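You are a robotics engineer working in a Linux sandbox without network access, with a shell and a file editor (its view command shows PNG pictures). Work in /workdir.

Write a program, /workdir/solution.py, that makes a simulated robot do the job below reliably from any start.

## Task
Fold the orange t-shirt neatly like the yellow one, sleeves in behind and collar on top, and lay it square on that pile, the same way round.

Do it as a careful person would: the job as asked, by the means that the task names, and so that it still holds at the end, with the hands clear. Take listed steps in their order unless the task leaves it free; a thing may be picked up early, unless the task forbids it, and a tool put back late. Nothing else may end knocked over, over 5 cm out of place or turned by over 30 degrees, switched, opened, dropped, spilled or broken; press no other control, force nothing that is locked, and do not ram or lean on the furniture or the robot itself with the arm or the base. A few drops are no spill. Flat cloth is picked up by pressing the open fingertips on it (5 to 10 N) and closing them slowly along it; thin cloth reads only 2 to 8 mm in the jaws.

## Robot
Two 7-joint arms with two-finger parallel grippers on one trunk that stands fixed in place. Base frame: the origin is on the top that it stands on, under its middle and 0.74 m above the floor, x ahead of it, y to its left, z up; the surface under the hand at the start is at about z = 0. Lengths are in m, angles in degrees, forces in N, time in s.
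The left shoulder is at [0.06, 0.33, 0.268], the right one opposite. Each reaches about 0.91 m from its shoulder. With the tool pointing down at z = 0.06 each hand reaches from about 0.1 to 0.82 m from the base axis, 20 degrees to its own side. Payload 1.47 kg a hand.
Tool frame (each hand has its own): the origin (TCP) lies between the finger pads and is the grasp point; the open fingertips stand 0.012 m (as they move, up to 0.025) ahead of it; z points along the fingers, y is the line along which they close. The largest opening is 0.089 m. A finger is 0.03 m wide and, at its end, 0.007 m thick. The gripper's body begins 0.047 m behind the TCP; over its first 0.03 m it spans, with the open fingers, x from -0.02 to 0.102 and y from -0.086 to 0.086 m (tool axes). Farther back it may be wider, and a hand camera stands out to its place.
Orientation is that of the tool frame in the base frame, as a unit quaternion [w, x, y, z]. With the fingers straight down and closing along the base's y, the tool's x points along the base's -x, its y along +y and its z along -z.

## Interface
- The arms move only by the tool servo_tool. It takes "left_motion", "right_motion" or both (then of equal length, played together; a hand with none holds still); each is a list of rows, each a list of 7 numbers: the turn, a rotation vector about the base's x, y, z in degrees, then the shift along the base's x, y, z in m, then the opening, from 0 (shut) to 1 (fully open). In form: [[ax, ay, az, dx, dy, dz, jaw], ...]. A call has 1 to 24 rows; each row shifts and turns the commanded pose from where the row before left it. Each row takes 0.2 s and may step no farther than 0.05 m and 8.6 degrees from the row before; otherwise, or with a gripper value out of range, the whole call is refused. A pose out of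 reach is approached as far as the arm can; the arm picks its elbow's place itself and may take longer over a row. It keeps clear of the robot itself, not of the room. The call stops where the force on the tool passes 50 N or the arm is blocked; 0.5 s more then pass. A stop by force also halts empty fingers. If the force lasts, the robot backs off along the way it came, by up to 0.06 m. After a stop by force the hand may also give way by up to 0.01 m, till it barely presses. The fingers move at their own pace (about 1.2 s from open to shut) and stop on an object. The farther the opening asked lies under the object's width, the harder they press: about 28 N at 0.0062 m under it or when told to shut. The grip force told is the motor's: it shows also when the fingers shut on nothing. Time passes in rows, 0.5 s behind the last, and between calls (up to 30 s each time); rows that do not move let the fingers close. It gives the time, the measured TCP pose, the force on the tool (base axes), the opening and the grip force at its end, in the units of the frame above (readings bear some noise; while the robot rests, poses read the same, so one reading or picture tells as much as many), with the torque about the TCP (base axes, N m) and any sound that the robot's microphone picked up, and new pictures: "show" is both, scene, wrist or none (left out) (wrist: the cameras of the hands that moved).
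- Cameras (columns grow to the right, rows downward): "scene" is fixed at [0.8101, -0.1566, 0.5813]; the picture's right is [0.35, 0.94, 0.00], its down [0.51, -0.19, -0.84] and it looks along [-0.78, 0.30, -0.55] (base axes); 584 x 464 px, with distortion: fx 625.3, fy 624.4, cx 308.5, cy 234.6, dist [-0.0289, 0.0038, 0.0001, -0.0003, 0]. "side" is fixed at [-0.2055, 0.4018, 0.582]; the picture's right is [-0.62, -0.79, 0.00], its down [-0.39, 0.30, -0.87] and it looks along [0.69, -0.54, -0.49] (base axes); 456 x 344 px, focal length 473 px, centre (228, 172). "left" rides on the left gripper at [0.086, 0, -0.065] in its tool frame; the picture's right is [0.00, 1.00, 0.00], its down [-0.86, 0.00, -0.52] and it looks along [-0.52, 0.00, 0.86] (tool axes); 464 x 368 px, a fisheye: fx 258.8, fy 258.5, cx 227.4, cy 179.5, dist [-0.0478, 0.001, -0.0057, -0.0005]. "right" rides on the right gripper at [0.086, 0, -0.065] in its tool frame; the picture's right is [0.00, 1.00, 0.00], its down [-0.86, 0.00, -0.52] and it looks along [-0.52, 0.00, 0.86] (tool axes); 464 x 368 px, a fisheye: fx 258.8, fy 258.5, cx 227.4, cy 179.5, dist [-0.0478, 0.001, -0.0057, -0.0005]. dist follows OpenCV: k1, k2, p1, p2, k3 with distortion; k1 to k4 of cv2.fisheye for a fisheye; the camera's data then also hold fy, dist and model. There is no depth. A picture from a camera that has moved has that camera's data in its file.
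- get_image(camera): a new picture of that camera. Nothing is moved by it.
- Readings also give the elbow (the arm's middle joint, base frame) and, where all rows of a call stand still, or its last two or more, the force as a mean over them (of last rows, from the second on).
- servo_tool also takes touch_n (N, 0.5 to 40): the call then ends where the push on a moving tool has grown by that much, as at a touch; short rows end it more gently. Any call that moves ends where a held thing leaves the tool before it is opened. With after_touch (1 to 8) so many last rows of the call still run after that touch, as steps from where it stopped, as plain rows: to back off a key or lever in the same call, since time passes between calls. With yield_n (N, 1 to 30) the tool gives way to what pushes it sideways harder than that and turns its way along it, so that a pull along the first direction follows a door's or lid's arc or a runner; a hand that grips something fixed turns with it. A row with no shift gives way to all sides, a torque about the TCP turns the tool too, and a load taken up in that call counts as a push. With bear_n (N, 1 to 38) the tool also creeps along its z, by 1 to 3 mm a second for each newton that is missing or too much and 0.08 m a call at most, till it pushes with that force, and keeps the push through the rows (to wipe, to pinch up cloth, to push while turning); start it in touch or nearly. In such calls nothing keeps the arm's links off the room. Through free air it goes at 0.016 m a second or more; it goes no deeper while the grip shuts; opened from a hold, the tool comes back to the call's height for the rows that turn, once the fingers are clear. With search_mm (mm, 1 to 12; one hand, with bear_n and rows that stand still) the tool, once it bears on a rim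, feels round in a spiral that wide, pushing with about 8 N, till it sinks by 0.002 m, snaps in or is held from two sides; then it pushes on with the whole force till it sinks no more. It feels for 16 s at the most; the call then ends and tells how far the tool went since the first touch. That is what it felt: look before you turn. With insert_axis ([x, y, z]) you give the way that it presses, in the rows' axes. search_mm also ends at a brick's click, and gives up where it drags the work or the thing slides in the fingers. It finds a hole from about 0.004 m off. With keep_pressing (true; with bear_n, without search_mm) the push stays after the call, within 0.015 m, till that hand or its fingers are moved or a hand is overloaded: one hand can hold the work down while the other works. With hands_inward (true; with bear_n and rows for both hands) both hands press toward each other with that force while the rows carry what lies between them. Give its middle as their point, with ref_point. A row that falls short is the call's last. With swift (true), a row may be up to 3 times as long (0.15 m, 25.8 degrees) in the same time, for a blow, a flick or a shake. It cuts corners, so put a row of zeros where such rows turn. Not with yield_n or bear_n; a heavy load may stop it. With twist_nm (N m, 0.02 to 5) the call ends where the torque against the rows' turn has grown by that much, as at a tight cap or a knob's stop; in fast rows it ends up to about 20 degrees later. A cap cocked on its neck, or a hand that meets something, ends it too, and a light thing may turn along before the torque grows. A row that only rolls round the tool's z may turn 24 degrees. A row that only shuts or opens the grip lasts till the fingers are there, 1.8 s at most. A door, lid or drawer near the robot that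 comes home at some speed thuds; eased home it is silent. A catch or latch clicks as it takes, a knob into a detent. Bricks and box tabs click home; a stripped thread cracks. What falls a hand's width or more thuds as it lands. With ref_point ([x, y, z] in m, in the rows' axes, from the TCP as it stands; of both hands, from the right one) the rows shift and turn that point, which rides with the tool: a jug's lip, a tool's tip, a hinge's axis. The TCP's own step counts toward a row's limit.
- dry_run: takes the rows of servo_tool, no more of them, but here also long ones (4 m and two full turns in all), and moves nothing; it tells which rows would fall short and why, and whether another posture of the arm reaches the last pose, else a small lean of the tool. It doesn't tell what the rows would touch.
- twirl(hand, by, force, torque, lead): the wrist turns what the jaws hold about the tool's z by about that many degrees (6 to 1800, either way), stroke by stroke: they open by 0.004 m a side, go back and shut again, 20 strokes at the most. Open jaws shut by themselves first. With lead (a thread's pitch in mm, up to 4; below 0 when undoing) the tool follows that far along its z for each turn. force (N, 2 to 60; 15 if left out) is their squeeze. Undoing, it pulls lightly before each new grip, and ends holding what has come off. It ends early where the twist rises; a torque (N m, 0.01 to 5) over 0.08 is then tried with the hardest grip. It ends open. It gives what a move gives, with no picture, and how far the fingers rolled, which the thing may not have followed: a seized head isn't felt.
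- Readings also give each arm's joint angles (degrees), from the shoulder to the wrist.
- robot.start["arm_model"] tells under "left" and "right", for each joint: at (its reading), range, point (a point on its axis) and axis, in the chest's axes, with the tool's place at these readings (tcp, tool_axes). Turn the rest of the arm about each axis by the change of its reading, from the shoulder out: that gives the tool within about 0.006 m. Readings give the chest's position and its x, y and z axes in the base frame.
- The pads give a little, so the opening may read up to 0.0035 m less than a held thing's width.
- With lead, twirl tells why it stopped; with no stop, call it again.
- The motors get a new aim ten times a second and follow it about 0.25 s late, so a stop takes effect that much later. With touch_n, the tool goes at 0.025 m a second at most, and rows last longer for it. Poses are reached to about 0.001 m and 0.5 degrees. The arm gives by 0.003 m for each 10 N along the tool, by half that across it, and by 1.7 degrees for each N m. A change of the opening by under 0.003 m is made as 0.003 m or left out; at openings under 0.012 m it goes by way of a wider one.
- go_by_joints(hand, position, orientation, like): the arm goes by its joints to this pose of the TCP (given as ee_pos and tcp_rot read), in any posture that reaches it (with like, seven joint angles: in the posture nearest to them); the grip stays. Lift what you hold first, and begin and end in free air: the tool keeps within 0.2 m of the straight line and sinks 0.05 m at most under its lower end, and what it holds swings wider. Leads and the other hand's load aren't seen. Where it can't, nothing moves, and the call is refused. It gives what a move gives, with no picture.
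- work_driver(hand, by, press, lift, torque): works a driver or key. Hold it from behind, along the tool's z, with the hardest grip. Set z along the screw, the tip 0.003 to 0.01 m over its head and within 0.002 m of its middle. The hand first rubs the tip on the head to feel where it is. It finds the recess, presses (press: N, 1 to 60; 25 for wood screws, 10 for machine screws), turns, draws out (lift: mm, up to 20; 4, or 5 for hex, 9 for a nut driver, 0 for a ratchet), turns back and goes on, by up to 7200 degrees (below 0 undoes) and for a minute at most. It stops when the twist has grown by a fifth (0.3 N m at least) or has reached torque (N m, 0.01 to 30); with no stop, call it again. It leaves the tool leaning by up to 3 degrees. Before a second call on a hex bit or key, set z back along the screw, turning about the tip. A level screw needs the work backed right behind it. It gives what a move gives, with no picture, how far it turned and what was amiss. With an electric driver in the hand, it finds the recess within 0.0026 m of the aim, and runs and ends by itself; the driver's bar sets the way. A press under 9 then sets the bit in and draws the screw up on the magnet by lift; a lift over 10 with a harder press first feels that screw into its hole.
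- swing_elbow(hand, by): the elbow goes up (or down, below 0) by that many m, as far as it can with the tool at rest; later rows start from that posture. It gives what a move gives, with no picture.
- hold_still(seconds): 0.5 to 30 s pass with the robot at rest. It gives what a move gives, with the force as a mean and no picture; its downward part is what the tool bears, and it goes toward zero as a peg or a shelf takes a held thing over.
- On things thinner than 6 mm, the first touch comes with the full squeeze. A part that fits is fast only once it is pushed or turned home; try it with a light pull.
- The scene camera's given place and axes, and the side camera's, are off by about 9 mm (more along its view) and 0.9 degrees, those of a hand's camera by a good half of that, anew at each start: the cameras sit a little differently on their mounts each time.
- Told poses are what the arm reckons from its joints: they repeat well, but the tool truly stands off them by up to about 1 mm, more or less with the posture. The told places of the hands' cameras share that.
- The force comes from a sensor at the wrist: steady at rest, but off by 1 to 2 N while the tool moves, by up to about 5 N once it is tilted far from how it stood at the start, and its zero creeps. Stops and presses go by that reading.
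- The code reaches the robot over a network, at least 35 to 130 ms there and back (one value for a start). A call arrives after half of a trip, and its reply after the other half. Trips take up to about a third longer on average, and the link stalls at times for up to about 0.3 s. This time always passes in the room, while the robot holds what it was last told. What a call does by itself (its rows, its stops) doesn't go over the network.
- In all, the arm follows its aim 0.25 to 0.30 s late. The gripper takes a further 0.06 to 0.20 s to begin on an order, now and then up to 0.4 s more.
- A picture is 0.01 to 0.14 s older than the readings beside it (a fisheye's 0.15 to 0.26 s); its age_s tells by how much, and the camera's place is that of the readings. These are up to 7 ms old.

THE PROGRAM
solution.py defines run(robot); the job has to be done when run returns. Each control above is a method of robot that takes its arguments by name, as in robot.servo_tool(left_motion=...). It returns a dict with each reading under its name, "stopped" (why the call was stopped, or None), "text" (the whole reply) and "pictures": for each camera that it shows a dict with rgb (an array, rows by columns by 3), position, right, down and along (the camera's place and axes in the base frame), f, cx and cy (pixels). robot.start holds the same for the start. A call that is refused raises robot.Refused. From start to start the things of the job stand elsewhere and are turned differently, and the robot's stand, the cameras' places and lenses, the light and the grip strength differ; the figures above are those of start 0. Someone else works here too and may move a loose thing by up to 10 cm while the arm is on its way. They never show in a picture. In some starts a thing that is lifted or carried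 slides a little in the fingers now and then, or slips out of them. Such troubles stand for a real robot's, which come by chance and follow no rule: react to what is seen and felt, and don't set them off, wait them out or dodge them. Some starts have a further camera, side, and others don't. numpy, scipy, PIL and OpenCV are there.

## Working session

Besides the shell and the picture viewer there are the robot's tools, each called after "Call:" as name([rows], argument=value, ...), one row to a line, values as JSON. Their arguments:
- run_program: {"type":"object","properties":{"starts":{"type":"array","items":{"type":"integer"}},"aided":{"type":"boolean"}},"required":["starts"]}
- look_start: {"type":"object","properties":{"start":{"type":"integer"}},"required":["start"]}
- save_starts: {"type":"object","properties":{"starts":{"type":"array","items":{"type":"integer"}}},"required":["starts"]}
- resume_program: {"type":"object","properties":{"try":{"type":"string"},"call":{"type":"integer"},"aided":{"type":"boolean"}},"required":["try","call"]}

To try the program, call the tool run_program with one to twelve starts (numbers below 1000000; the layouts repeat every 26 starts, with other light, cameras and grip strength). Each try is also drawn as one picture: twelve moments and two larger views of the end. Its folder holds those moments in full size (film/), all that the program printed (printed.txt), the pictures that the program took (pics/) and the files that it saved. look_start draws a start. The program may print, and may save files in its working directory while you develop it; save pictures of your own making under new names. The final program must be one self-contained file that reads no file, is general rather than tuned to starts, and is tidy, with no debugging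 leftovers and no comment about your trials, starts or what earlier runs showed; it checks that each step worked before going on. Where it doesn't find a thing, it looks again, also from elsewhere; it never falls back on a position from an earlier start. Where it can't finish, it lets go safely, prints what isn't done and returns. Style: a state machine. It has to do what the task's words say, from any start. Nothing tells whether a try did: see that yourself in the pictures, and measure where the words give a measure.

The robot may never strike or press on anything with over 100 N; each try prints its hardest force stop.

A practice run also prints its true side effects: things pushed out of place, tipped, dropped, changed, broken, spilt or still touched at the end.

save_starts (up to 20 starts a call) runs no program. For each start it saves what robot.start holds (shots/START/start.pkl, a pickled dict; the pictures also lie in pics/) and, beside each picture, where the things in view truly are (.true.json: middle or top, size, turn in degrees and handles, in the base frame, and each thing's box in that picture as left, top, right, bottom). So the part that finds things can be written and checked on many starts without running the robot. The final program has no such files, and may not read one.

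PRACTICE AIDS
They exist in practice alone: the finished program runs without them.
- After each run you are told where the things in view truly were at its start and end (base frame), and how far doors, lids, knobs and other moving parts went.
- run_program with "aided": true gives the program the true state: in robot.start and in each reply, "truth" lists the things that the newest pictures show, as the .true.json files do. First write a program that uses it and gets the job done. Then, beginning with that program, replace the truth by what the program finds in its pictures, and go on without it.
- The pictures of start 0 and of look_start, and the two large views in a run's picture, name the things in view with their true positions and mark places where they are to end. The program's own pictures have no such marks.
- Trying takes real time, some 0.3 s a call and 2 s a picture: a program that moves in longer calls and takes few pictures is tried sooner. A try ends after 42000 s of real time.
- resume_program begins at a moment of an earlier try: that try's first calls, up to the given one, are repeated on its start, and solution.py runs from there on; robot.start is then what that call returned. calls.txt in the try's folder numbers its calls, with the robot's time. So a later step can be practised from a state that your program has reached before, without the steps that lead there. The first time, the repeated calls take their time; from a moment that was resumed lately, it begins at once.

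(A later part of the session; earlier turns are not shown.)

```bash
cd /workdir && cat src/3_arms.py src/4_sight.py
```

```text
# ------------------------------------------------------------------------------- moving the arms

TIP = 0.025  # from the tool's origin to the ends of the fingers
FULL_OPENING = 0.089
EMPTY, THICKEST = 0.0009, 0.022  # jaws that hold cloth read between these
PARKED_JOINTS = (-32, 0, 118, 0, 94)  # the second to the sixth, with the elbow straight above the arm


class Arms:
    """Both arms. A leg is an array of poses, rows by hands by 6; a path is a list of legs."""

    def __init__(self, robot):
        self.robot, self.room = robot, Room()
        self.random = np.random.default_rng(3)
        self.read(robot.start)
        self.jaws = np.minimum(self.widths / FULL_OPENING, 1.0)

    def read(self, reply):
        poses = []
        for hand, name in enumerate(HANDS):
            place = np.array(reply[name + "_ee_pos"], float)
            turned = Rotation.from_quat(np.roll(reply[name + "_tcp_rot"], -1))
            along = turned.apply([0, 0, 1])
            tilt = unit(along[:2]) * np.degrees(np.arctan2(norm(along[:2]), -along[2]))
            yaw = bearing((attitude([0, 0, 0, 0, *tilt]).inv() * turned).apply([1, 0, 0])[0] * [1, -1, 1])
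            wrist = (1 - 2 * hand) * reply[name + "_joint angles"][-1]
            yaw = wrap(yaw, bearing(place[:2] - SHOULDERS[hand, :2]) + 180 + wrist)
            poses.append([*place, yaw, *tilt])
        self.poses, self.time = np.array(poses), reply["time_s"]
        self.widths = np.array([reply[name + "_grip_width"] for name in HANDS])
        self.pushes = np.array([reply[name + "_contact_force"][2] for name in HANDS])
        self.elbows = np.array([reply[name + "_elbow"] for name in HANDS])
        self.flipped = np.array([abs(reply[name + "_joint angles"][2]) > 100 for name in HANDS])
        self.reading = reply  #DEV

    def steps(self, path, stride, turn, pace=lambda leg: 1.0):
        """The path cut into even steps, beginning where the hands are, and shortened by the pace along each leg."""
        cut = [self.poses]
        for leg in path:
            leg = np.concatenate([[cut[-1]], leg])
            change = np.diff(leg, axis=0)
            effort = np.maximum(norm(change[..., :3]) / stride, (abs(change[..., 3]) + norm(change[..., 4:])) / turn)
            done = np.r_[0, np.cumsum(effort.max(1) / pace(leg) + 1e-9)]
            marks = np.linspace(0, done[-1], int(done[-1]) + 2)[1:]
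            cut.extend(np.stack([np.interp(marks, done, c) for c in leg.reshape(-1, 12).T], 1).reshape(-1, 2, 6))
        return np.array(cut)

    @staticmethod
    def motions(hands, poses, jaws):
        motions = {}
        for hand in hands:
            turned = attitude(poses[:, hand])
            motions[HANDS[hand] + "_motion"] = np.c_[(turned[1:] * turned[:-1].inv()).as_rotvec(degrees=True),
                                                     np.diff(poses[:, hand, :3], axis=0), jaws[:, hand]].tolist()
        return motions

    def send(self, hands, poses, jaws, **options):
        """Play the rows; tell why they stopped, or None."""
        for first in range(0, len(jaws), 24):
            rows = slice(first, first + 24)
            reply = self.robot.servo_tool(**self.motions(hands, poses[first:first + 25], jaws[rows]), **options)
            self.jaws[list(hands)] = jaws[rows][-1, list(hands)]
            self.read(reply)
            log_move(self, hands, poses[first:first + 25][-1], options)  #DEV
            if reply["stopped"] or not self.at(poses[first:first + 25][-1]):
                return reply["stopped"]
        return None

    def move(self, path, jaw=None, hands=None, stride=0.045, swift=False, **options):
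        """Move along the path, slowly where there is little room. The jaws open wider only once the hands are apart."""
        def pace(leg):
            about, apart = leeway(self.room, leg)
            gaps = np.minimum(about, apart + 0.01) if swift else about
            return np.minimum(np.interp(np.minimum(gaps[1:], gaps[:-1]), (0.02, 0.11), (0.022, 0.1)) / stride, 1)

        poses = self.steps(path, stride, 24 if swift else 8, pace)
        if hands is None:
            hands = [hand for hand in (0, 1) if np.ptp(poses[:, hand] * [1, 1, 1, .002, .002, .002], 0).max() > 0.002]
        if not len(hands):
            return None
        jaws = np.tile(self.jaws if jaw is None else np.broadcast_to(jaw, 2), (len(poses) - 1, 1))
        cramped = np.cumprod(np.minimum(*leeway(self.room, poses[:-2])) < 0.05).sum() if len(poses) > 2 else 0
        jaws[:cramped] = np.minimum(jaws[0], np.maximum(self.jaws, 0.55))
        return self.send(hands, poses, jaws, **options, **({"swift": True} if swift else {}))

    def follow(self, path, **options):
        """Move, and make sure that the hands got to the end."""
        stopped = self.move(path, **options)
        if stopped or not self.at(path[-1][-1]):
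            raise Setback(stopped or "a hand fell short")

    def at(self, poses):
        return norm(self.poses[:, :3] - poses[:, :3]).max() < 0.02

    def grip(self, hands, openings, **options):
        return self.send(hands, np.repeat(self.poses[None], len(openings) + 1, 0),
                         np.repeat(np.array(openings, float)[:, None], 2, 1), **options)

    def rise(self, z):
        high = self.poses.copy()
        high[:, 2] = np.maximum(high[:, 2], z)
        self.move([high[None]])

    def in_reach(self, path):
        """Ask the robot whether it could follow the path."""
        for stride in (0.12, 0.2, 0.35, 1.0):
            poses = self.steps(path, stride, stride * 250)
            if len(poses) <= 25:
                break
        poses = poses[:25]
        hands = [hand for hand in (0, 1) if np.ptp(poses[:, hand], 0).max() > 0] or [0]
        try:
            reply = self.robot.dry_run(**self.motions(hands, poses, np.full((len(poses) - 1, 2), 0.4)))
        except self.robot.Refused:
            log("dry refused", __import__("sys").exc_info()[1])  #DEV
            return True
        log("dry", reply["text"]) if "fall short" in reply["text"] else None  #DEV
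        return "fall short" not in reply["text"]

    @staticmethod
    def swing(start, end, height):
        """A path that lifts the hands, swings them round their shoulders and lowers them."""
        moving = [hand for hand in (0, 1) if abs(start[hand] - end[hand]).max() > 1e-6]
        legs = [np.repeat(poses[None], count, 0) for poses, count in ((start, 5), (start, 15), (end, 5))]
        for hand in moving:
            a, b = start[hand], end[hand]
            outs = np.array([a[:2], b[:2]]) - SHOULDERS[hand, :2]
            round_way = SHOULDERS[hand, :2] + between(*norm(outs), 15)[:, None] * heading(between(*bearing(outs), 15))
            rest = between(a[2:], b[2:], 15)
            over = stance(hand, round_way, np.maximum(rest[:, 0], height), rest[:, 1], rest[:, 2:])
            for leg, poses in zip(legs, (between(a, over[0], 5), over, between(over[-1], b, 5))):
                leg[:, hand] = poses
        return [leg for leg in legs if np.ptp(leg, 0).max() > 1e-3]

    def routes(self, end):
        """Ways for the empty hands to these poses, the least awkward first."""
        room, start = self.room, self.poses
        ways = [[start, end], [start, np.array([end[0], start[1]]), end], [start, np.array([start[0], end[1]]), end]]
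        for hand in (0, 1):
            one, two = start.copy(), end.copy()
            one[hand] = two[hand] = parking(room, hand)[0]
            ways += [[start, one, two, end], [start, one, end]]
        found = {}
        for way, height in itertools.product(ways, (0.16, 0.36)):
            path = [leg for a, b in zip(way, way[1:]) for leg in self.swing(a, b, height)] or [end[None]]
            cost = strain(room, np.concatenate(path))
            freed = np.argmax(cost < BLOCKED)
            if freed <= 8 and cost[:freed + 1].max() < cost[0] + 5 and cost[freed:].max() < BLOCKED:
                found[round(cost[freed:].max() + cost[freed:].mean() + 0.15 * len(path), 3)] = path
        return [found[cost] for cost in sorted(found)]

    def part(self):
        """Draw each hand some way up and toward its own side, by whichever way is free."""
        for hand in np.argsort(self.poses[:, 1] * (1, -1)):
            ends = np.repeat(self.poses[None], 300, 0)
            ends[:, hand] += self.random.normal((0, 0, 0.06, 0, 0, 0), (0.07, 0.07, 0.07, 25, 14, 14), (len(ends), 6))
            ends[:, hand, 2] = np.maximum(ends[:, hand, 2], max(min(self.poses[hand, 2], 0.25), 0.12))
            burdens = burden(self.room, between(self.poses[None], ends, 7))
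            costs = burdens[-1] + burdens.mean(0) + 100 * norm(ends[:, hand, :3] - parking(self.room, hand)[0, :3])
            costs[burdens.max(0) >= np.maximum(burdens[0] + 2, BLOCKED)] = np.inf
            for index in np.argsort(costs)[:6]:
                if np.isfinite(costs[index]) and self.in_reach([ends[[index]]]) and not self.move([ends[[index]]], stride=0.025):
                    break

    def travel(self, end, jaw=None):
        """Bring the empty hands to these poses."""
        if strain(self.room, end[None])[0] >= BLOCKED:
            raise Setback("no room for the hands there")
        for _ in range(5):
            path = next(filter(self.in_reach, self.routes(end)[:4]), None)
            if path is not None:
                self.move([part for leg in path for part in (leg, leg[-1:])], jaw, (0, 1), stride=0.1, swift=True)
                if self.at(end):
                    return
            log("part")  #DEV
            self.part()
        raise Setback("no free way for the hands")

    def get_ready(self, poses, most_turn, most_stray):
        """If a wrist has far to turn for these poses or an elbow has strayed, park the arms and set their joints."""
        turns = np.clip(wrist_turns(poses), 20, 340)
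        elbows = [arm_balls(hand, self.poses[[hand]])[0][0, -2] for hand in (0, 1)]

        def amiss():
            return (abs(turns - wrist_turns(self.poses)) > most_turn) | self.flipped

        if not (amiss() | (norm(self.elbows - elbows) > most_stray)).any():
            return
        parked = np.array([parking(self.room, hand)[0] for hand in (0, 1)])
        bearings = bearing(parked[:, :2] - SHOULDERS[:, :2])
        parked[:, 3] = bearings + np.clip(wrist_turns(self.poses), 40, 320)
        self.travel(parked)
        parked[:, 3] = bearings + turns
        for hand, side in enumerate((1, -1)):
            if amiss()[hand] or norm(self.elbows[hand] - arm_balls(hand, parked[[hand]])[0][0, -2]) > most_stray:
                try:
                    self.read(self.robot.go_by_joints(
                        hand=HANDS[hand], position=parked[hand, :3].tolist(),
                        orientation=np.roll(attitude(parked[hand]).as_quat()[0], 1).tolist(),
                        like=[-side * bearings[hand], *PARKED_JOINTS, side * (turns[hand] - 180)]))
                    log_move(self, [hand], parked, ["joints"])  #DEV
                except self.robot.Refused:
                    log("joints refused", __import__("sys").exc_info()[1])  #DEV
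                    continue


def wrist_turns(poses):
    return poses[:, 3] - bearing(poses[:, :2] - SHOULDERS[:, :2])


def parking(room, hand):
    """Poses that keep a hand out of the way, the easiest first."""
    side = 1 - 2 * hand
    angles = side * np.array([35.0, 55.0, 15.0, 75.0])
    poses = stance(hand, SHOULDERS[hand, :2] + 0.3 * heading(angles), 0.4, angles + 180)
    cost = arm_strain(room, hand, poses)[0] + 0.01 * np.arange(len(poses))
    return poses[np.argsort(cost)]


# ---------------------------------------------------------------------------------------- seeing

EYE_HEIGHT = 0.58
EYE_PITCH = 17.0  # at this lean the part of the picture that the fingers leave free looks straight down
EYE_PLACE = np.array([0.086, 0.0, -0.065])
FINGER_OUTLINE = np.array([[0.2, 0.11], [0.56, 0.11], [0.9, 0.6], [0.9, 0.9], [0.0, 0.9], [0.0, 0.55], [0.22, 0.55]])


def eye_pose(hand, xy, turn=180.0, height=EYE_HEIGHT):
    """The pose that holds the hand's camera over a point, or as near to it as the arm allows."""
    out = xy - SHOULDERS[hand, :2]
    yaw = bearing(out) + turn
    pose = np.array([0, 0, 0, yaw, *(-EYE_PITCH * heading(yaw))])
    eye = SHOULDERS[hand, :2] + unit(out) * np.clip(norm(out), 0.36, 0.64)
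    place = np.r_[eye, height] - attitude(pose).apply(EYE_PLACE)[0]
    return stance(hand, place[:2], place[2], yaw, pose[4:])[0]


class View:
    """A picture from a hand's camera, with its colours taken relative to the table's."""

    def __init__(self, picture, trim=(0.0, 0.0)):
        self.picture = picture
        self.eye = np.array(picture["position"], float)
        self.axes = self.trimmed_axes(trim)

        rgb = np.log(cv2.GaussianBlur(picture["rgb"].astype(np.float32), (0, 0), 0.7) + 8)
        rows, columns = np.indices(rgb.shape[:2])
        radius = np.hypot(columns - picture["cx"], rows - picture["cy"]) / picture["f"]
        clear = (radius < 0.95).astype(np.uint8)
        for side in (1, -1):
            corners = FINGER_OUTLINE * [side, 1] * picture["f"] + [picture["cx"], picture["cy"]]
            cv2.fillPoly(clear, [corners.astype(np.int32)], 0)
        colour = rgb[..., :2] - rgb[..., 1:]
        warmth = colour.sum(-1)
        low, high = np.percentile(warmth[(clear > 0) & (radius < 0.7)], (8, 30))
        table = np.median(colour[(clear > 0) & (warmth >= low) & (warmth <= high)], 0)
        self.layers = np.dstack([colour - table, clear]).astype(np.float32)

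    def trimmed_axes(self, trim):
        told = np.array([self.picture[name] for name in ("right", "down", "along")], float)
        return Rotation.from_rotvec([*trim, 0], degrees=True).as_matrix() @ told

    def pixels(self, points):
        x, y, z = np.moveaxis((points - self.eye) @ self.axes.T, -1, 0)
        off_axis = np.hypot(x, y) + 1e-9
        angle = np.minimum(np.arctan2(off_axis, z), 1.5)
        scale = angle * np.polyval([*self.picture["dist"][3::-1], 1], angle ** 2) / off_axis
        return (self.picture["cx"] + self.picture["f"] * x * scale, self.picture["cy"] + self.picture["fy"] * y * scale)

    def from_above(self, grid, z):
        """What the picture shows of the cells of a level plane."""
        columns, rows = self.pixels(np.dstack([grid.xy, np.full(grid.xy.shape[:2], z)]))
        return Colours(cv2.remap(self.layers, columns.astype(np.float32), rows.astype(np.float32), cv2.INTER_LINEAR))


class Colours:
    """Masks from the logarithms of red over green and of green over blue, which are 0 on the table."""

    def __init__(self, layers):
        self.layers = layers
        red, green, clear = np.moveaxis(layers, -1, 0)
        self.warmth = warmth = red + green
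        self.seen = clear > 0.99
        self.table = self.seen & (abs(warmth) < 0.2) & (abs(red) < 0.17) & (abs(green) < 0.12)
        self.orange = self.seen & (warmth > 0.85) & (red > 0.4 * warmth) & (red < 0.68 * warmth)
        self.yellow = self.seen & (warmth > 0.62) & (red > 0.17 * warmth) & (red < 0.35 * warmth)
        self.green = self.seen & (green > 0.25) & (red < 0.3 * green - 0.02)
        self.warm = self.seen & (warmth > 0.58) & (red > 0.36 * warmth)

    def completed(self, other):
        return Colours(np.where(self.seen[..., None], self.layers, other.layers))


def camera_trim(views, grid, known):
    """The small turn of a camera at which its pictures, taken as it turned on the spot, agree best."""
    shared = known & grid.grown(np.all([view.from_above(grid, 0.015).seen for view in views], 0), -0.03)

    def mismatch(trim):
        maps = []
        for view in views:
            view.axes = view.trimmed_axes(trim)
            maps.append(cv2.GaussianBlur(np.clip(view.from_above(grid, 0.015).warmth, 0.35, 0.8), (0, 0), 1.5)[shared])
        return np.var(maps, 0).sum()

    found = optimize.minimize(mismatch, np.zeros(2), method="Nelder-Mead",
                              options={"initial_simplex": [[0, 0], [0.6, 0], [0, 0.6]], "xatol": 0.02, "fatol": 1.0})
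    return found.x if norm(found.x) < 3 else np.zeros(2)


def largest(mask, weights=None):
    labels, count = ndimage.label(mask)
    if not count:
        return mask
    sizes = ndimage.sum(mask if weights is None else weights, labels, range(1, count + 1))
    return (labels == 1 + np.argmax(sizes)) & (sizes.max() > 0)


def shirt_mask(grid, colours, allowed):
    """The cells of the orange shirt, its print included."""
    core = grid.opened(colours.orange & allowed, 0.004)
    cloth = grid.opened(colours.warm & allowed, 0.006) | core | (colours.green & allowed)
    cloth = grid.grown(grid.grown(cloth, 0.003), -0.002)
    cloth = ndimage.binary_fill_holes(largest(cloth, core))
    rim = grid.grown(cloth, 0.006) & (colours.warm | colours.green)
    return grid.opened(ndimage.binary_fill_holes(grid.grown(cloth, -0.003) | rim), 0.003)


def yellow_mask(grid, colours, allowed):
    return grid.grown(ndimage.binary_fill_holes(largest(grid.opened(colours.yellow & allowed, 0.004))), 0.002)


class Room:
    """A map of the table: where it is free, where tall things stand, where the shirt and the pile lie."""

    TALL = 0.28  # what is not table, shirt or pile is taken to be this tall, unless the table shows through there
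    VOXEL = 0.01
    grid = Grid((-0.1, -0.9), (0.95, 0.9), 0.005)

    def __init__(self, views=(), known_pile=None, before=None):
        grid, heights = self.grid, np.arange(0, 0.6, self.VOXEL)
        self.pile_top, self.pile_covered = known_pile.top if known_pile else 0.05, False
        self.tall = self.low = self.bare = self.floor = np.zeros(grid.xy.shape[:2], np.float32)
        self.shirt = self.pile = self.allowed = np.zeros(grid.xy.shape[:2], bool)
        self.solid, self.space = False, np.clip(heights - self.TALL, 0, 1)[None, None]
        if not views:
            return
        level = [view.from_above(grid, 0.0) for view in views]
        raised = [view.from_above(grid, 0.02) for view in views]
        free = grid.opened(np.any([c.table for c in level], 0), 0.008)
        free = largest(free)
        top = np.zeros(free.shape, np.uint8)
        if free.any():
            cv2.fillConvexPoly(top, cv2.convexHull(np.argwhere(free)[:, ::-1].astype(np.int32)), 1)
        inner = grid.grown(top > 0, -0.01) & ~grid.grown(free, -0.01)

        def agreed(masks):
            return inner & (np.sum(masks, 0) >= np.maximum(0.45 * np.sum([c.seen for c in raised], 0), 1))

        robot = np.min([norm(grid.xy - place) for place in (*SHOULDERS[:, :2], (0, 0))], 0) - 0.065
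        self.shirt = ndimage.binary_fill_holes(largest(grid.opened(
            agreed([c.orange | c.green for c in raised]), 0.008), agreed([c.orange for c in raised])))
        self.pile = ndimage.binary_fill_holes(largest(grid.opened(agreed([c.yellow for c in raised]), 0.008)))
        if known_pile:
            outside = known_pile.outside(grid.xy)
            self.pile_covered = outside[self.shirt].min(initial=1) < 0.005 and outside[self.pile].max(initial=0) < 0.035
            self.pile = outside < 0 if self.pile_covered else self.pile
        near_pile = grid.grown(self.pile, 0.045) & ~free & ~self.shirt
        near_shirt = grid.grown(self.shirt, 0.025) & ~near_pile
        other = grid.opened(~(free | near_pile | near_shirt | self.shirt), 0.007) | (robot < 0)
        self.allowed = grid.grown(top > 0, 0.01) & ~grid.grown(other, -0.01)
        things = grid.opened(other & (robot > 0.07) & (grid.xy[..., 0] > 0.1), 0.007)
        self.solid = self.carved(things, views, [free & c.table | near_shirt & c.orange for c in level])
        if before:  # what the shirt has come to hide still stands there
            hidden = grid.opened(before.tall < 0, 0.02) & ~free
            self.solid |= before.solid & self.carved(hidden, views, [free & c.table for c in level])
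            things |= hidden
        margin = np.interp(heights, (0.04, 0.12), (0.005, 0.018))
        self.space = (ndimage.distance_transform_edt(~self.solid) * self.VOXEL - margin).astype(np.float32)
        self.tall, self.bare = grid.distance(things), grid.distance(other | things)
        self.low = grid.distance(self.pile | grid.opened(near_pile, 0.007))
        self.floor = np.minimum(self.bare, self.low)

    def add_pile(self, pile):
        self.pile_top, self.low = pile.top, np.minimum(self.low, pile.outside(self.grid.xy) - 0.004).astype(np.float32)

    def carved(self, footprint, views, grounds):
        """The space over a footprint that may be filled, as no view sees the ground through it."""
        places, grounds = self.grid.xy[::2, ::2], [self.grid.grown(ground, -0.005).astype(np.float32) for ground in grounds]
        solid = np.zeros((*places.shape[:2], round(0.6 / self.VOXEL)), bool)
        for layer in range(round(self.TALL / self.VOXEL), -1, -1):
            passed = [self.grid.read(ground, view.eye[:2] + (places - view.eye[:2]) / max(1 - layer * self.VOXEL / view.eye[2], 0.1))
                      for view, ground in zip(views, grounds)]
            solid[..., layer] = solid[..., layer + 1] | footprint[::2, ::2] & (np.max(passed, 0) < 0.9)
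        return solid

    def tall_gap(self, balls, radii):
        index = np.moveaxis(balls - np.r_[self.grid.low, 0], -1, 0) / self.VOXEL
        return (ndimage.map_coordinates(self.space, index, order=1, mode="nearest") - radii).min(-1)

    def low_gap(self, balls, radii):
        over_table = (balls[..., 2] - radii)[..., 1:].min(-1) - 0.008  # the first ball is the fingertips
        balls, radii = balls[..., :len(HAND_BALLS), :], radii[:len(HAND_BALLS)]
        aside = np.maximum(self.grid.read(self.low, balls[..., :2]), 0)
        return np.minimum((np.hypot(aside, np.maximum(balls[..., 2] - self.pile_top, 0)) - radii).min(-1), over_table)

    def height(self, places):
        """How high the ground may be under the fingers at these places."""
        return self.pile_top * (self.grid.read(self.low, np.atleast_2d(places)).min(-1) < 0.03)

    def middle(self, mask):
        return self.grid.xy[mask].mean(0)
```

```bash
cd /workdir && cat src/5_shirt.py src/7_eyes.py
```

```text
# ------------------------------------------------------------------------ the shape of the shirt

# The flat shirt, across and along from the middle of its hem. Only the half to the left is listed.
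BODY_HALF, BODY_LENGTH = 0.156, 0.42
EDGES = {"hem": [(0, 0), (BODY_HALF, 0)],
         "side": [(BODY_HALF, 0), (BODY_HALF, 0.22)],
         "shoulder": [(0.143, 0.372), (0.062, 0.403)],
         "neck": [(0.062, 0.403), (0.05, BODY_LENGTH), (0.03, 0.409), (0, 0.405)]}
BODY = [(BODY_HALF, 0), (BODY_HALF, 0.366), (0.062, 0.403), (0.05, BODY_LENGTH), (0.03, 0.409)]
SLEEVE = [(BODY_HALF, 0.2), (0.255, 0.2), (0.255, 0.33), (BODY_HALF, 0.38)]  # wherever it may droop to


def outline():
    """Points along the edges that a flat shirt shows, with their outward normals and names."""
    points, normals, names = [], [], []
    for (name, corners), side in itertools.product(EDGES.items(), (1, -1)):
        for a, b in zip(np.array(corners), np.array(corners[1:])):
            count = int(round(norm(b - a) / 0.011))
            points += [(a + (b - a) * (k + 0.5) / count) * [side, 1] for k in range(count)]
            normals += [unit(b - a)[::-1] * [side, -1]] * count
            names += [name + "+-"[side < 0]] * count
    return np.array(points), np.array(normals), np.array(names)


class Pattern:
    grid = Grid((-0.4, -0.2), (0.4, 0.6), 0.004)
    points, normals, names = outline()

    def __init__(self):
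        self.body = self.grid.distance(self.filled([BODY + [(-a, b) for a, b in BODY[::-1]]]))
        self.sleeves = self.grid.distance(self.filled([SLEEVE, [(-a, b) for a, b in SLEEVE]]))
        self.whole = np.minimum(self.body, self.sleeves)
        self.area = (self.body < 0).sum() * self.grid.cell ** 2

    def filled(self, polygons):
        image = np.zeros(self.grid.xy.shape[:2], np.uint8)
        for corners in polygons:
            cells = np.round((np.array(corners) - self.grid.low) / self.grid.cell)
            cv2.fillPoly(image, [cells[:, ::-1].astype(np.int32)], 1)
        return image > 0


PATTERN = Pattern()


class Outline:
    """The shirt as seen from above."""

    def __init__(self, grid, mask, colours):
        self.grid, self.mask = grid, mask
        self.cells = grid.xy[mask]
        self.middle = self.cells.mean(0)
        self.area = len(self.cells) * grid.cell ** 2
        self.print_cells = grid.xy[mask & grid.opened(colours.green, 0.003)]
        self.yellow_cells = grid.xy[~mask & grid.opened(colours.yellow, 0.005)]
        self.shows_print = len(self.print_cells) * grid.cell ** 2 > 4e-4
        self.depth = grid.distance(mask)
        self.slope = unit(np.stack(np.gradient(cv2.GaussianBlur(self.depth, (0, 0), 0.004 / grid.cell)), -1))
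        self.rim = self.cells[self.depth[mask] > -grid.cell]

    def matches(self, frames, slack, scale=(1, 1)):
        """For each frame and each point of the pattern's edges, how well the outline follows it."""
        frames = np.atleast_2d(frames)[:, None]
        xy = on_table(frames, *(PATTERN.points * scale).T)
        normals = on_table(frames * [0, 0, 1], *PATTERN.normals.T)
        facing = sum(self.grid.read(self.slope[..., k], xy) * normals[..., k] for k in (0, 1))
        return np.exp(-(self.grid.read(self.depth, xy) / slack) ** 2) * np.clip(facing, 0, 1) ** 4

    def score(self, frames, slack, scale=(1, 1), folded=()):
        """How well the pattern's edges show, but for its folded sides, less the share of cloth that lies off it."""
        cells = self.cells[::len(self.cells) // 211 + 1]
        places = np.stack(in_frame(np.atleast_2d(frames)[:, None], cells), -1) / scale
        outside = np.clip(PATTERN.grid.read(PATTERN.whole, places) / 0.015, 0, 1).mean(-1)
        showing = (np.outer(folded, PATTERN.points[:, 0]) < 0.07).all(0)
        return self.matches(frames, slack, scale)[:, showing].mean(-1) - 1.5 * outside

    def refined(self, frame, scale=(1, 1), folded=()):
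        """The best fit near a frame; as the cloth may be a little stretched or gathered, its scale may vary."""
        def varied(step):
            return frame + step[:3] * (0.01, 0.01, 3.0), np.clip(scale + 0.02 * step[3:], (0.94, 0.92), (1.04, 1.06))

        def misfit(step):
            moved, scaled = varied(step)
            return (0.05 if folded else 0.002) * (step[3:] ** 2).sum() - self.score(moved, 0.012, scaled, folded)[0]

        found = optimize.minimize(misfit, np.zeros(5), method="Nelder-Mead",
                                  options={"initial_simplex": np.r_[np.zeros((1, 5)), np.eye(5)], "xatol": 0.05})
        return Fit(self, *varied(found.x), -found.fun)

    def fit(self, expected=None):
        """The pattern as it best covers the outline; a fit in about the expected direction is favoured."""
        def favour(direction):
            return 0.2 * (expected is not None and abs(wrap(direction - expected)) < 45)

        shifts = np.mgrid[-0.06:0.061:0.015, -0.06:0.061:0.015].reshape(2, -1).T
        rough = []
        for direction in range(0, 360, 6):
            frames = np.c_[self.middle + shifts - 0.215 * heading(direction), np.full(len(shifts), direction)]
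            scores = self.score(frames, 0.018) + favour(direction)
            rough.append((scores.max(), *frames[np.argmax(scores)]))
        rough = np.array(rough)
        peaks = rough[(rough[:, 0] >= np.roll(rough[:, 0], 1)) & (rough[:, 0] >= np.roll(rough[:, 0], -1))]
        fits = [self.refined(peak[1:]) for peak in peaks[np.argsort(-peaks[:, 0])[:3]]]
        return max(fits, key=lambda fit: fit.score + favour(fit.frame[2]))

    def tip(self, direction, cells=None):
        """The farthest point of the outline in a direction."""
        cells = self.rim if cells is None else cells
        far = cells @ unit(np.asarray(direction))
        return cells[far > far.max() - 0.003].mean(0)

    def inside(self, xy, depth, within=0.03):
        """The nearest place to xy that lies so deep in the cloth."""
        for wanted in (depth, 0.6 * depth, 0):
            cells = self.cells[self.depth[self.mask] <= -wanted]
            if len(cells) and (norm(cells - xy).min() < within + wanted or not wanted):
                return cells[np.argmin(norm(cells - xy))]

    def reach(self, frame, side, low, high):
        """How far the cloth reaches out to this side of the frame, between two places along it."""
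        across, along = in_frame(frame, self.rim)
        return (side * across)[(along > low) & (along < high)].max(initial=0) + self.grid.cell / 2

    def begins(self, frame, place):
        """How far along the frame the cloth begins, at this place across it."""
        across, along = in_frame(frame, self.rim)
        near = (abs(across - place) < 0.006) & (along < 0.03)
        return np.median(along[near]) - self.grid.cell / 2 if near.any() else 0.0

    def notches(self):
        """The cells that lie in the hollows of the outline."""
        hull = np.zeros(self.mask.shape, np.uint8)
        cv2.fillConvexPoly(hull, cv2.convexHull(np.argwhere(self.mask)[:, ::-1].astype(np.int32)), 1)
        return self.grid.xy[(hull > 0) & (self.depth > 0.002)]

    def edges(self):
        """Straight stretches of the outline that begin at a corner: their two ends, and how unlike the hem each is."""
        contour = max(cv2.findContours(self.mask.astype(np.uint8), cv2.RETR_EXTERNAL, cv2.CHAIN_APPROX_NONE)[0], key=len)
        ring = ndimage.gaussian_filter1d(self.grid.xy[contour[:, 0, 1], contour[:, 0, 0]], 1.5, axis=0, mode="wrap")
        run = np.r_[0, np.cumsum(norm(np.diff(ring, axis=0)))]
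        ring = np.stack([np.interp(np.arange(0, run[-1], 0.004), run, part) for part in ring.T], -1)
        bend = wrap(bearing(np.roll(ring, -10, 0) - ring) - bearing(ring - np.roll(ring, 10, 0)))
        bend *= np.sign(bend.sum())
        is_corner = (bend > 35) & (bend == ndimage.maximum_filter1d(bend, 15, mode="wrap"))
        for first, way in itertools.product(np.flatnonzero(is_corner), (1, -1)):
            onward = (first + way * np.arange(90)) % len(ring)
            stretch, found = ring[onward] - ring[first], []
            for last in np.flatnonzero(norm(stretch) > 0.17):
                crooked = abs(in_frame([0, 0, bearing(stretch[last])], stretch[:last])[0]).max()
                askew = abs(bend[first] - 90) + (abs(bend[onward[last]] - 90) if is_corner[onward[last]] else 90)
                found.append((220 * crooked + 0.06 * askew + 70 * abs(norm(stretch[last]) - 2 * BODY_HALF), onward[last]))
            if found:
                yield ring[first], ring[min(found)[1]], min(found)[0]

    def corners(self):
        """The tips that stand out from the outline."""
        hull = cv2.approxPolyDP(cv2.convexHull(self.rim.astype(np.float32)), 0.012, True)
        return hull[:, 0].astype(float)


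class Fit:
    """The pattern laid over an outline, and how well its parts agree."""

    def __init__(self, shape, frame, scale, score):
        self.frame, self.scale, self.score = frame, scale, score
        matches = shape.matches(frame, 0.012, scale)[0]
        self.parts = {name: matches[PATTERN.names == name].mean() for name in set(PATTERN.names)}
        places = np.stack(in_frame(frame, shape.cells), -1) / scale
        body = PATTERN.grid.read(PATTERN.body, places)
        self.cover = (body < 0).sum() * shape.grid.cell ** 2 / (PATTERN.area * np.prod(scale))
        sleeve = (body > 0.006) & (PATTERN.grid.read(PATTERN.sleeves, places) < 0)
        self.sleeves = [(sleeve & (side * places[:, 0] > 0)).sum() * shape.grid.cell ** 2 for side in (1, -1)]

    def is_flat(self, least_score):
        return self.score > least_score and self.cover > 0.95 and min(self.sleeves) > 8e-4 and self.scale[1] > 0.995

    def shows_hem(self):
        least = np.interp(self.score, (0.5, 0.75), (0.65, 0.35))
        return self.score > 0.45 and all(self.parts["hem" + side] > least and self.parts["side" + side] > 0.3 for side in "+-")

    def shows_shoulders(self):
        return self.score > 0.6 and self.cover > 0.85 and min(self.parts["shoulder" + side] for side in "+-") > 0.4


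class Box:
    """The rectangle that a folded shape fills. Its frame lies in the middle of the near end."""

    def __init__(self, shape, direction, spread=15):
        rim = shape.rim - shape.middle
        normals = np.stack([shape.grid.read(shape.slope[..., k], shape.rim) for k in (0, 1)], -1)

        def sides(angle):
            ways = heading(angle + np.array([0, 90, 180, 270]))
            reach, facing = rim @ ways.T, normals @ ways.T > 0.8
            edges = np.array([np.median(r[f]) if f.any() else r.max() for r, f in zip(reach.T, facing.T)])
            return edges + shape.grid.cell / 2, reach - edges

        angle = min(direction + np.arange(-spread, spread + 0.1, 0.5), key=lambda a: abs(sides(a)[1].max(1)).mean())
        (far, left, near, right), beyond = sides(angle)
        self.frame = np.r_[on_table([*shape.middle, angle], (left - right) / 2, -near), angle]
        self.width, self.length = left + right, far + near
        self.middle = on_table(self.frame, 0, self.length / 2)
        self.proud = beyond.max(0)  # how far anything stands out at the far end, left, near end and right
        self.fill = shape.area / (self.width * self.length)

    def bounds(self):
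        """Frame, width and length of the rectangle that takes in all that stands out."""
        far, left, near, right = self.proud
        return (np.r_[on_table(self.frame, (left - right) / 2, -near), self.frame[2]],
                self.width + left + right, self.length + far + near)


# ------------------------------------------------------------------------------ going to look

STATIONS = ((0.36, 0.16), (0.42, 0.45))  # of the left camera; the right one stands opposite
FAR_STATIONS = ((0.62, 0.2), (0.2, 0.7))


class Eyes:
    """The hands' cameras, and the map of the room that they give."""

    def __init__(self, arms):
        self.arms, self.room = arms, arms.room
        self.trims = np.zeros((2, 2))

    def view(self, hand):
        reply = self.arms.robot.get_image(camera=HANDS[hand])
        return View(reply["pictures"][HANDS[hand]], self.trims[hand])

    def go_to(self, poses):
        self.arms.get_ready(poses, 100, 0.25)
        self.arms.travel(poses, jaw=1.0)

    def survey(self, known_pile=None):
        """Map the room, from farther out too if the shirt or the pile does not show."""
        views = []
        for stations in (STATIONS, FAR_STATIONS):
            for x, y in stations:
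                poses = np.array([eye_pose(hand, np.array([x, side * y])) for hand, side in enumerate((1, -1))])
                self.go_to(poses)
                views += [self.view(hand) for hand in (0, 1)]
            self.room = self.arms.room = Room(views, known_pile, self.room)
            keep("room", room_image(self.room)) if x > 0.4 else 0  #DEV
            if self.room.shirt.any() and self.room.pile.any():
                return
        raise Setback("the shirt or the pile is not to be seen")

    def look(self, hand, xy, turn=180.0):
        options = np.array([[eye_pose(hand, xy, turn), aside][::1 - 2 * hand] for aside in parking(self.room, 1 - hand)])
        self.go_to(options[np.argmin(strain(self.room, options).round())])
        return self.view(hand)

    def looks(self, xy):
        """Views of a place from above, the best first."""
        hands = np.argsort(abs(norm(xy - SHOULDERS[:, :2]) - 0.48))
        for turn, hand in itertools.product((180.0, 110.0, 250.0), hands):
            try:
                yield self.look(int(hand), xy, turn)
            except Setback:
                continue

    def calibrate(self, xy):
        """Trim each camera by turning it over an easy spot from which it sees this place."""
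        grid = Grid(xy - 0.45, xy + 0.45, 0.004)
        known = self.room.grid.read(self.room.allowed.astype(float), grid.xy) > 0.99
        turns = (90.0, 180.0, 270.0)
        for hand in (0, 1):
            def awkwardness(spot):
                poses = np.array([eye_pose(hand, spot, turn) for turn in turns])
                return arm_strain(self.room, hand, poses)[0].max() + 20 * norm(spot - xy)

            spot = min(SHOULDERS[hand, :2] + 0.46 * heading(np.arange(-60, 61, 6)), key=awkwardness)
            self.trims[hand] = camera_trim([self.look(hand, spot, turn) for turn in turns], grid, known)
        log("trims", self.trims.ravel())  #DEV

    def outline(self, xy, z, mask_of, least_area):
        """The outline of a thing round xy at this height, from as many views as it takes to see it whole."""
        grid = Grid(xy - 0.42, xy + 0.42, 0.002)
        allowed = self.room.grid.read(self.room.allowed.astype(float), grid.xy) > 0.5
        colours = None
        for view in self.looks(xy):
            first = view if colours is None else first  #DEV
            seen = view.from_above(grid, z)
            colours = colours.completed(seen) if colours else seen
            mask = mask_of(grid, colours, allowed)
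            if mask.sum() * grid.cell ** 2 > least_area and colours.seen[grid.grown(mask, 0.008)].all():
                shape = Outline(grid, mask, colours)
                shape.view, shape.z = first, z  #DEV
                return shape
        raise Setback("a shirt does not show whole")

    def shirt(self, xy, z=0.005):
        shape = self.outline(xy, z, shirt_mask, 0.008)
        return shape if norm(shape.middle - xy) < 0.07 else self.outline(shape.middle, z, shirt_mask, 0.008)

    def pile(self, top):
        """The pile. Its collar is at the end where the neck makes a notch in the yellow shirt's outline."""
        shape = self.outline(self.room.middle(self.room.pile), top - 0.011, yellow_mask, 0.02)
        longest = np.linalg.svd(shape.cells - shape.middle, full_matrices=False)[2][0]
        box = Box(shape, bearing(longest), 25)
        along = in_frame(box.frame, shape.notches())[1]
        ends = [(along < 0.03).sum(), (along > box.length - 0.03).sum()]
        if ends[0] > ends[1]:
            box = Box(shape, box.frame[2] + 180, 2)
        keep("pile", shape_image(shape, box=box))  #DEV
        log("pile", box.middle, wrap(box.frame[2]), box.width, box.length, "z", top, "ends", np.array(ends), "fill", box.fill, box.proud)  #DEV
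        return Pile(box, top)
```

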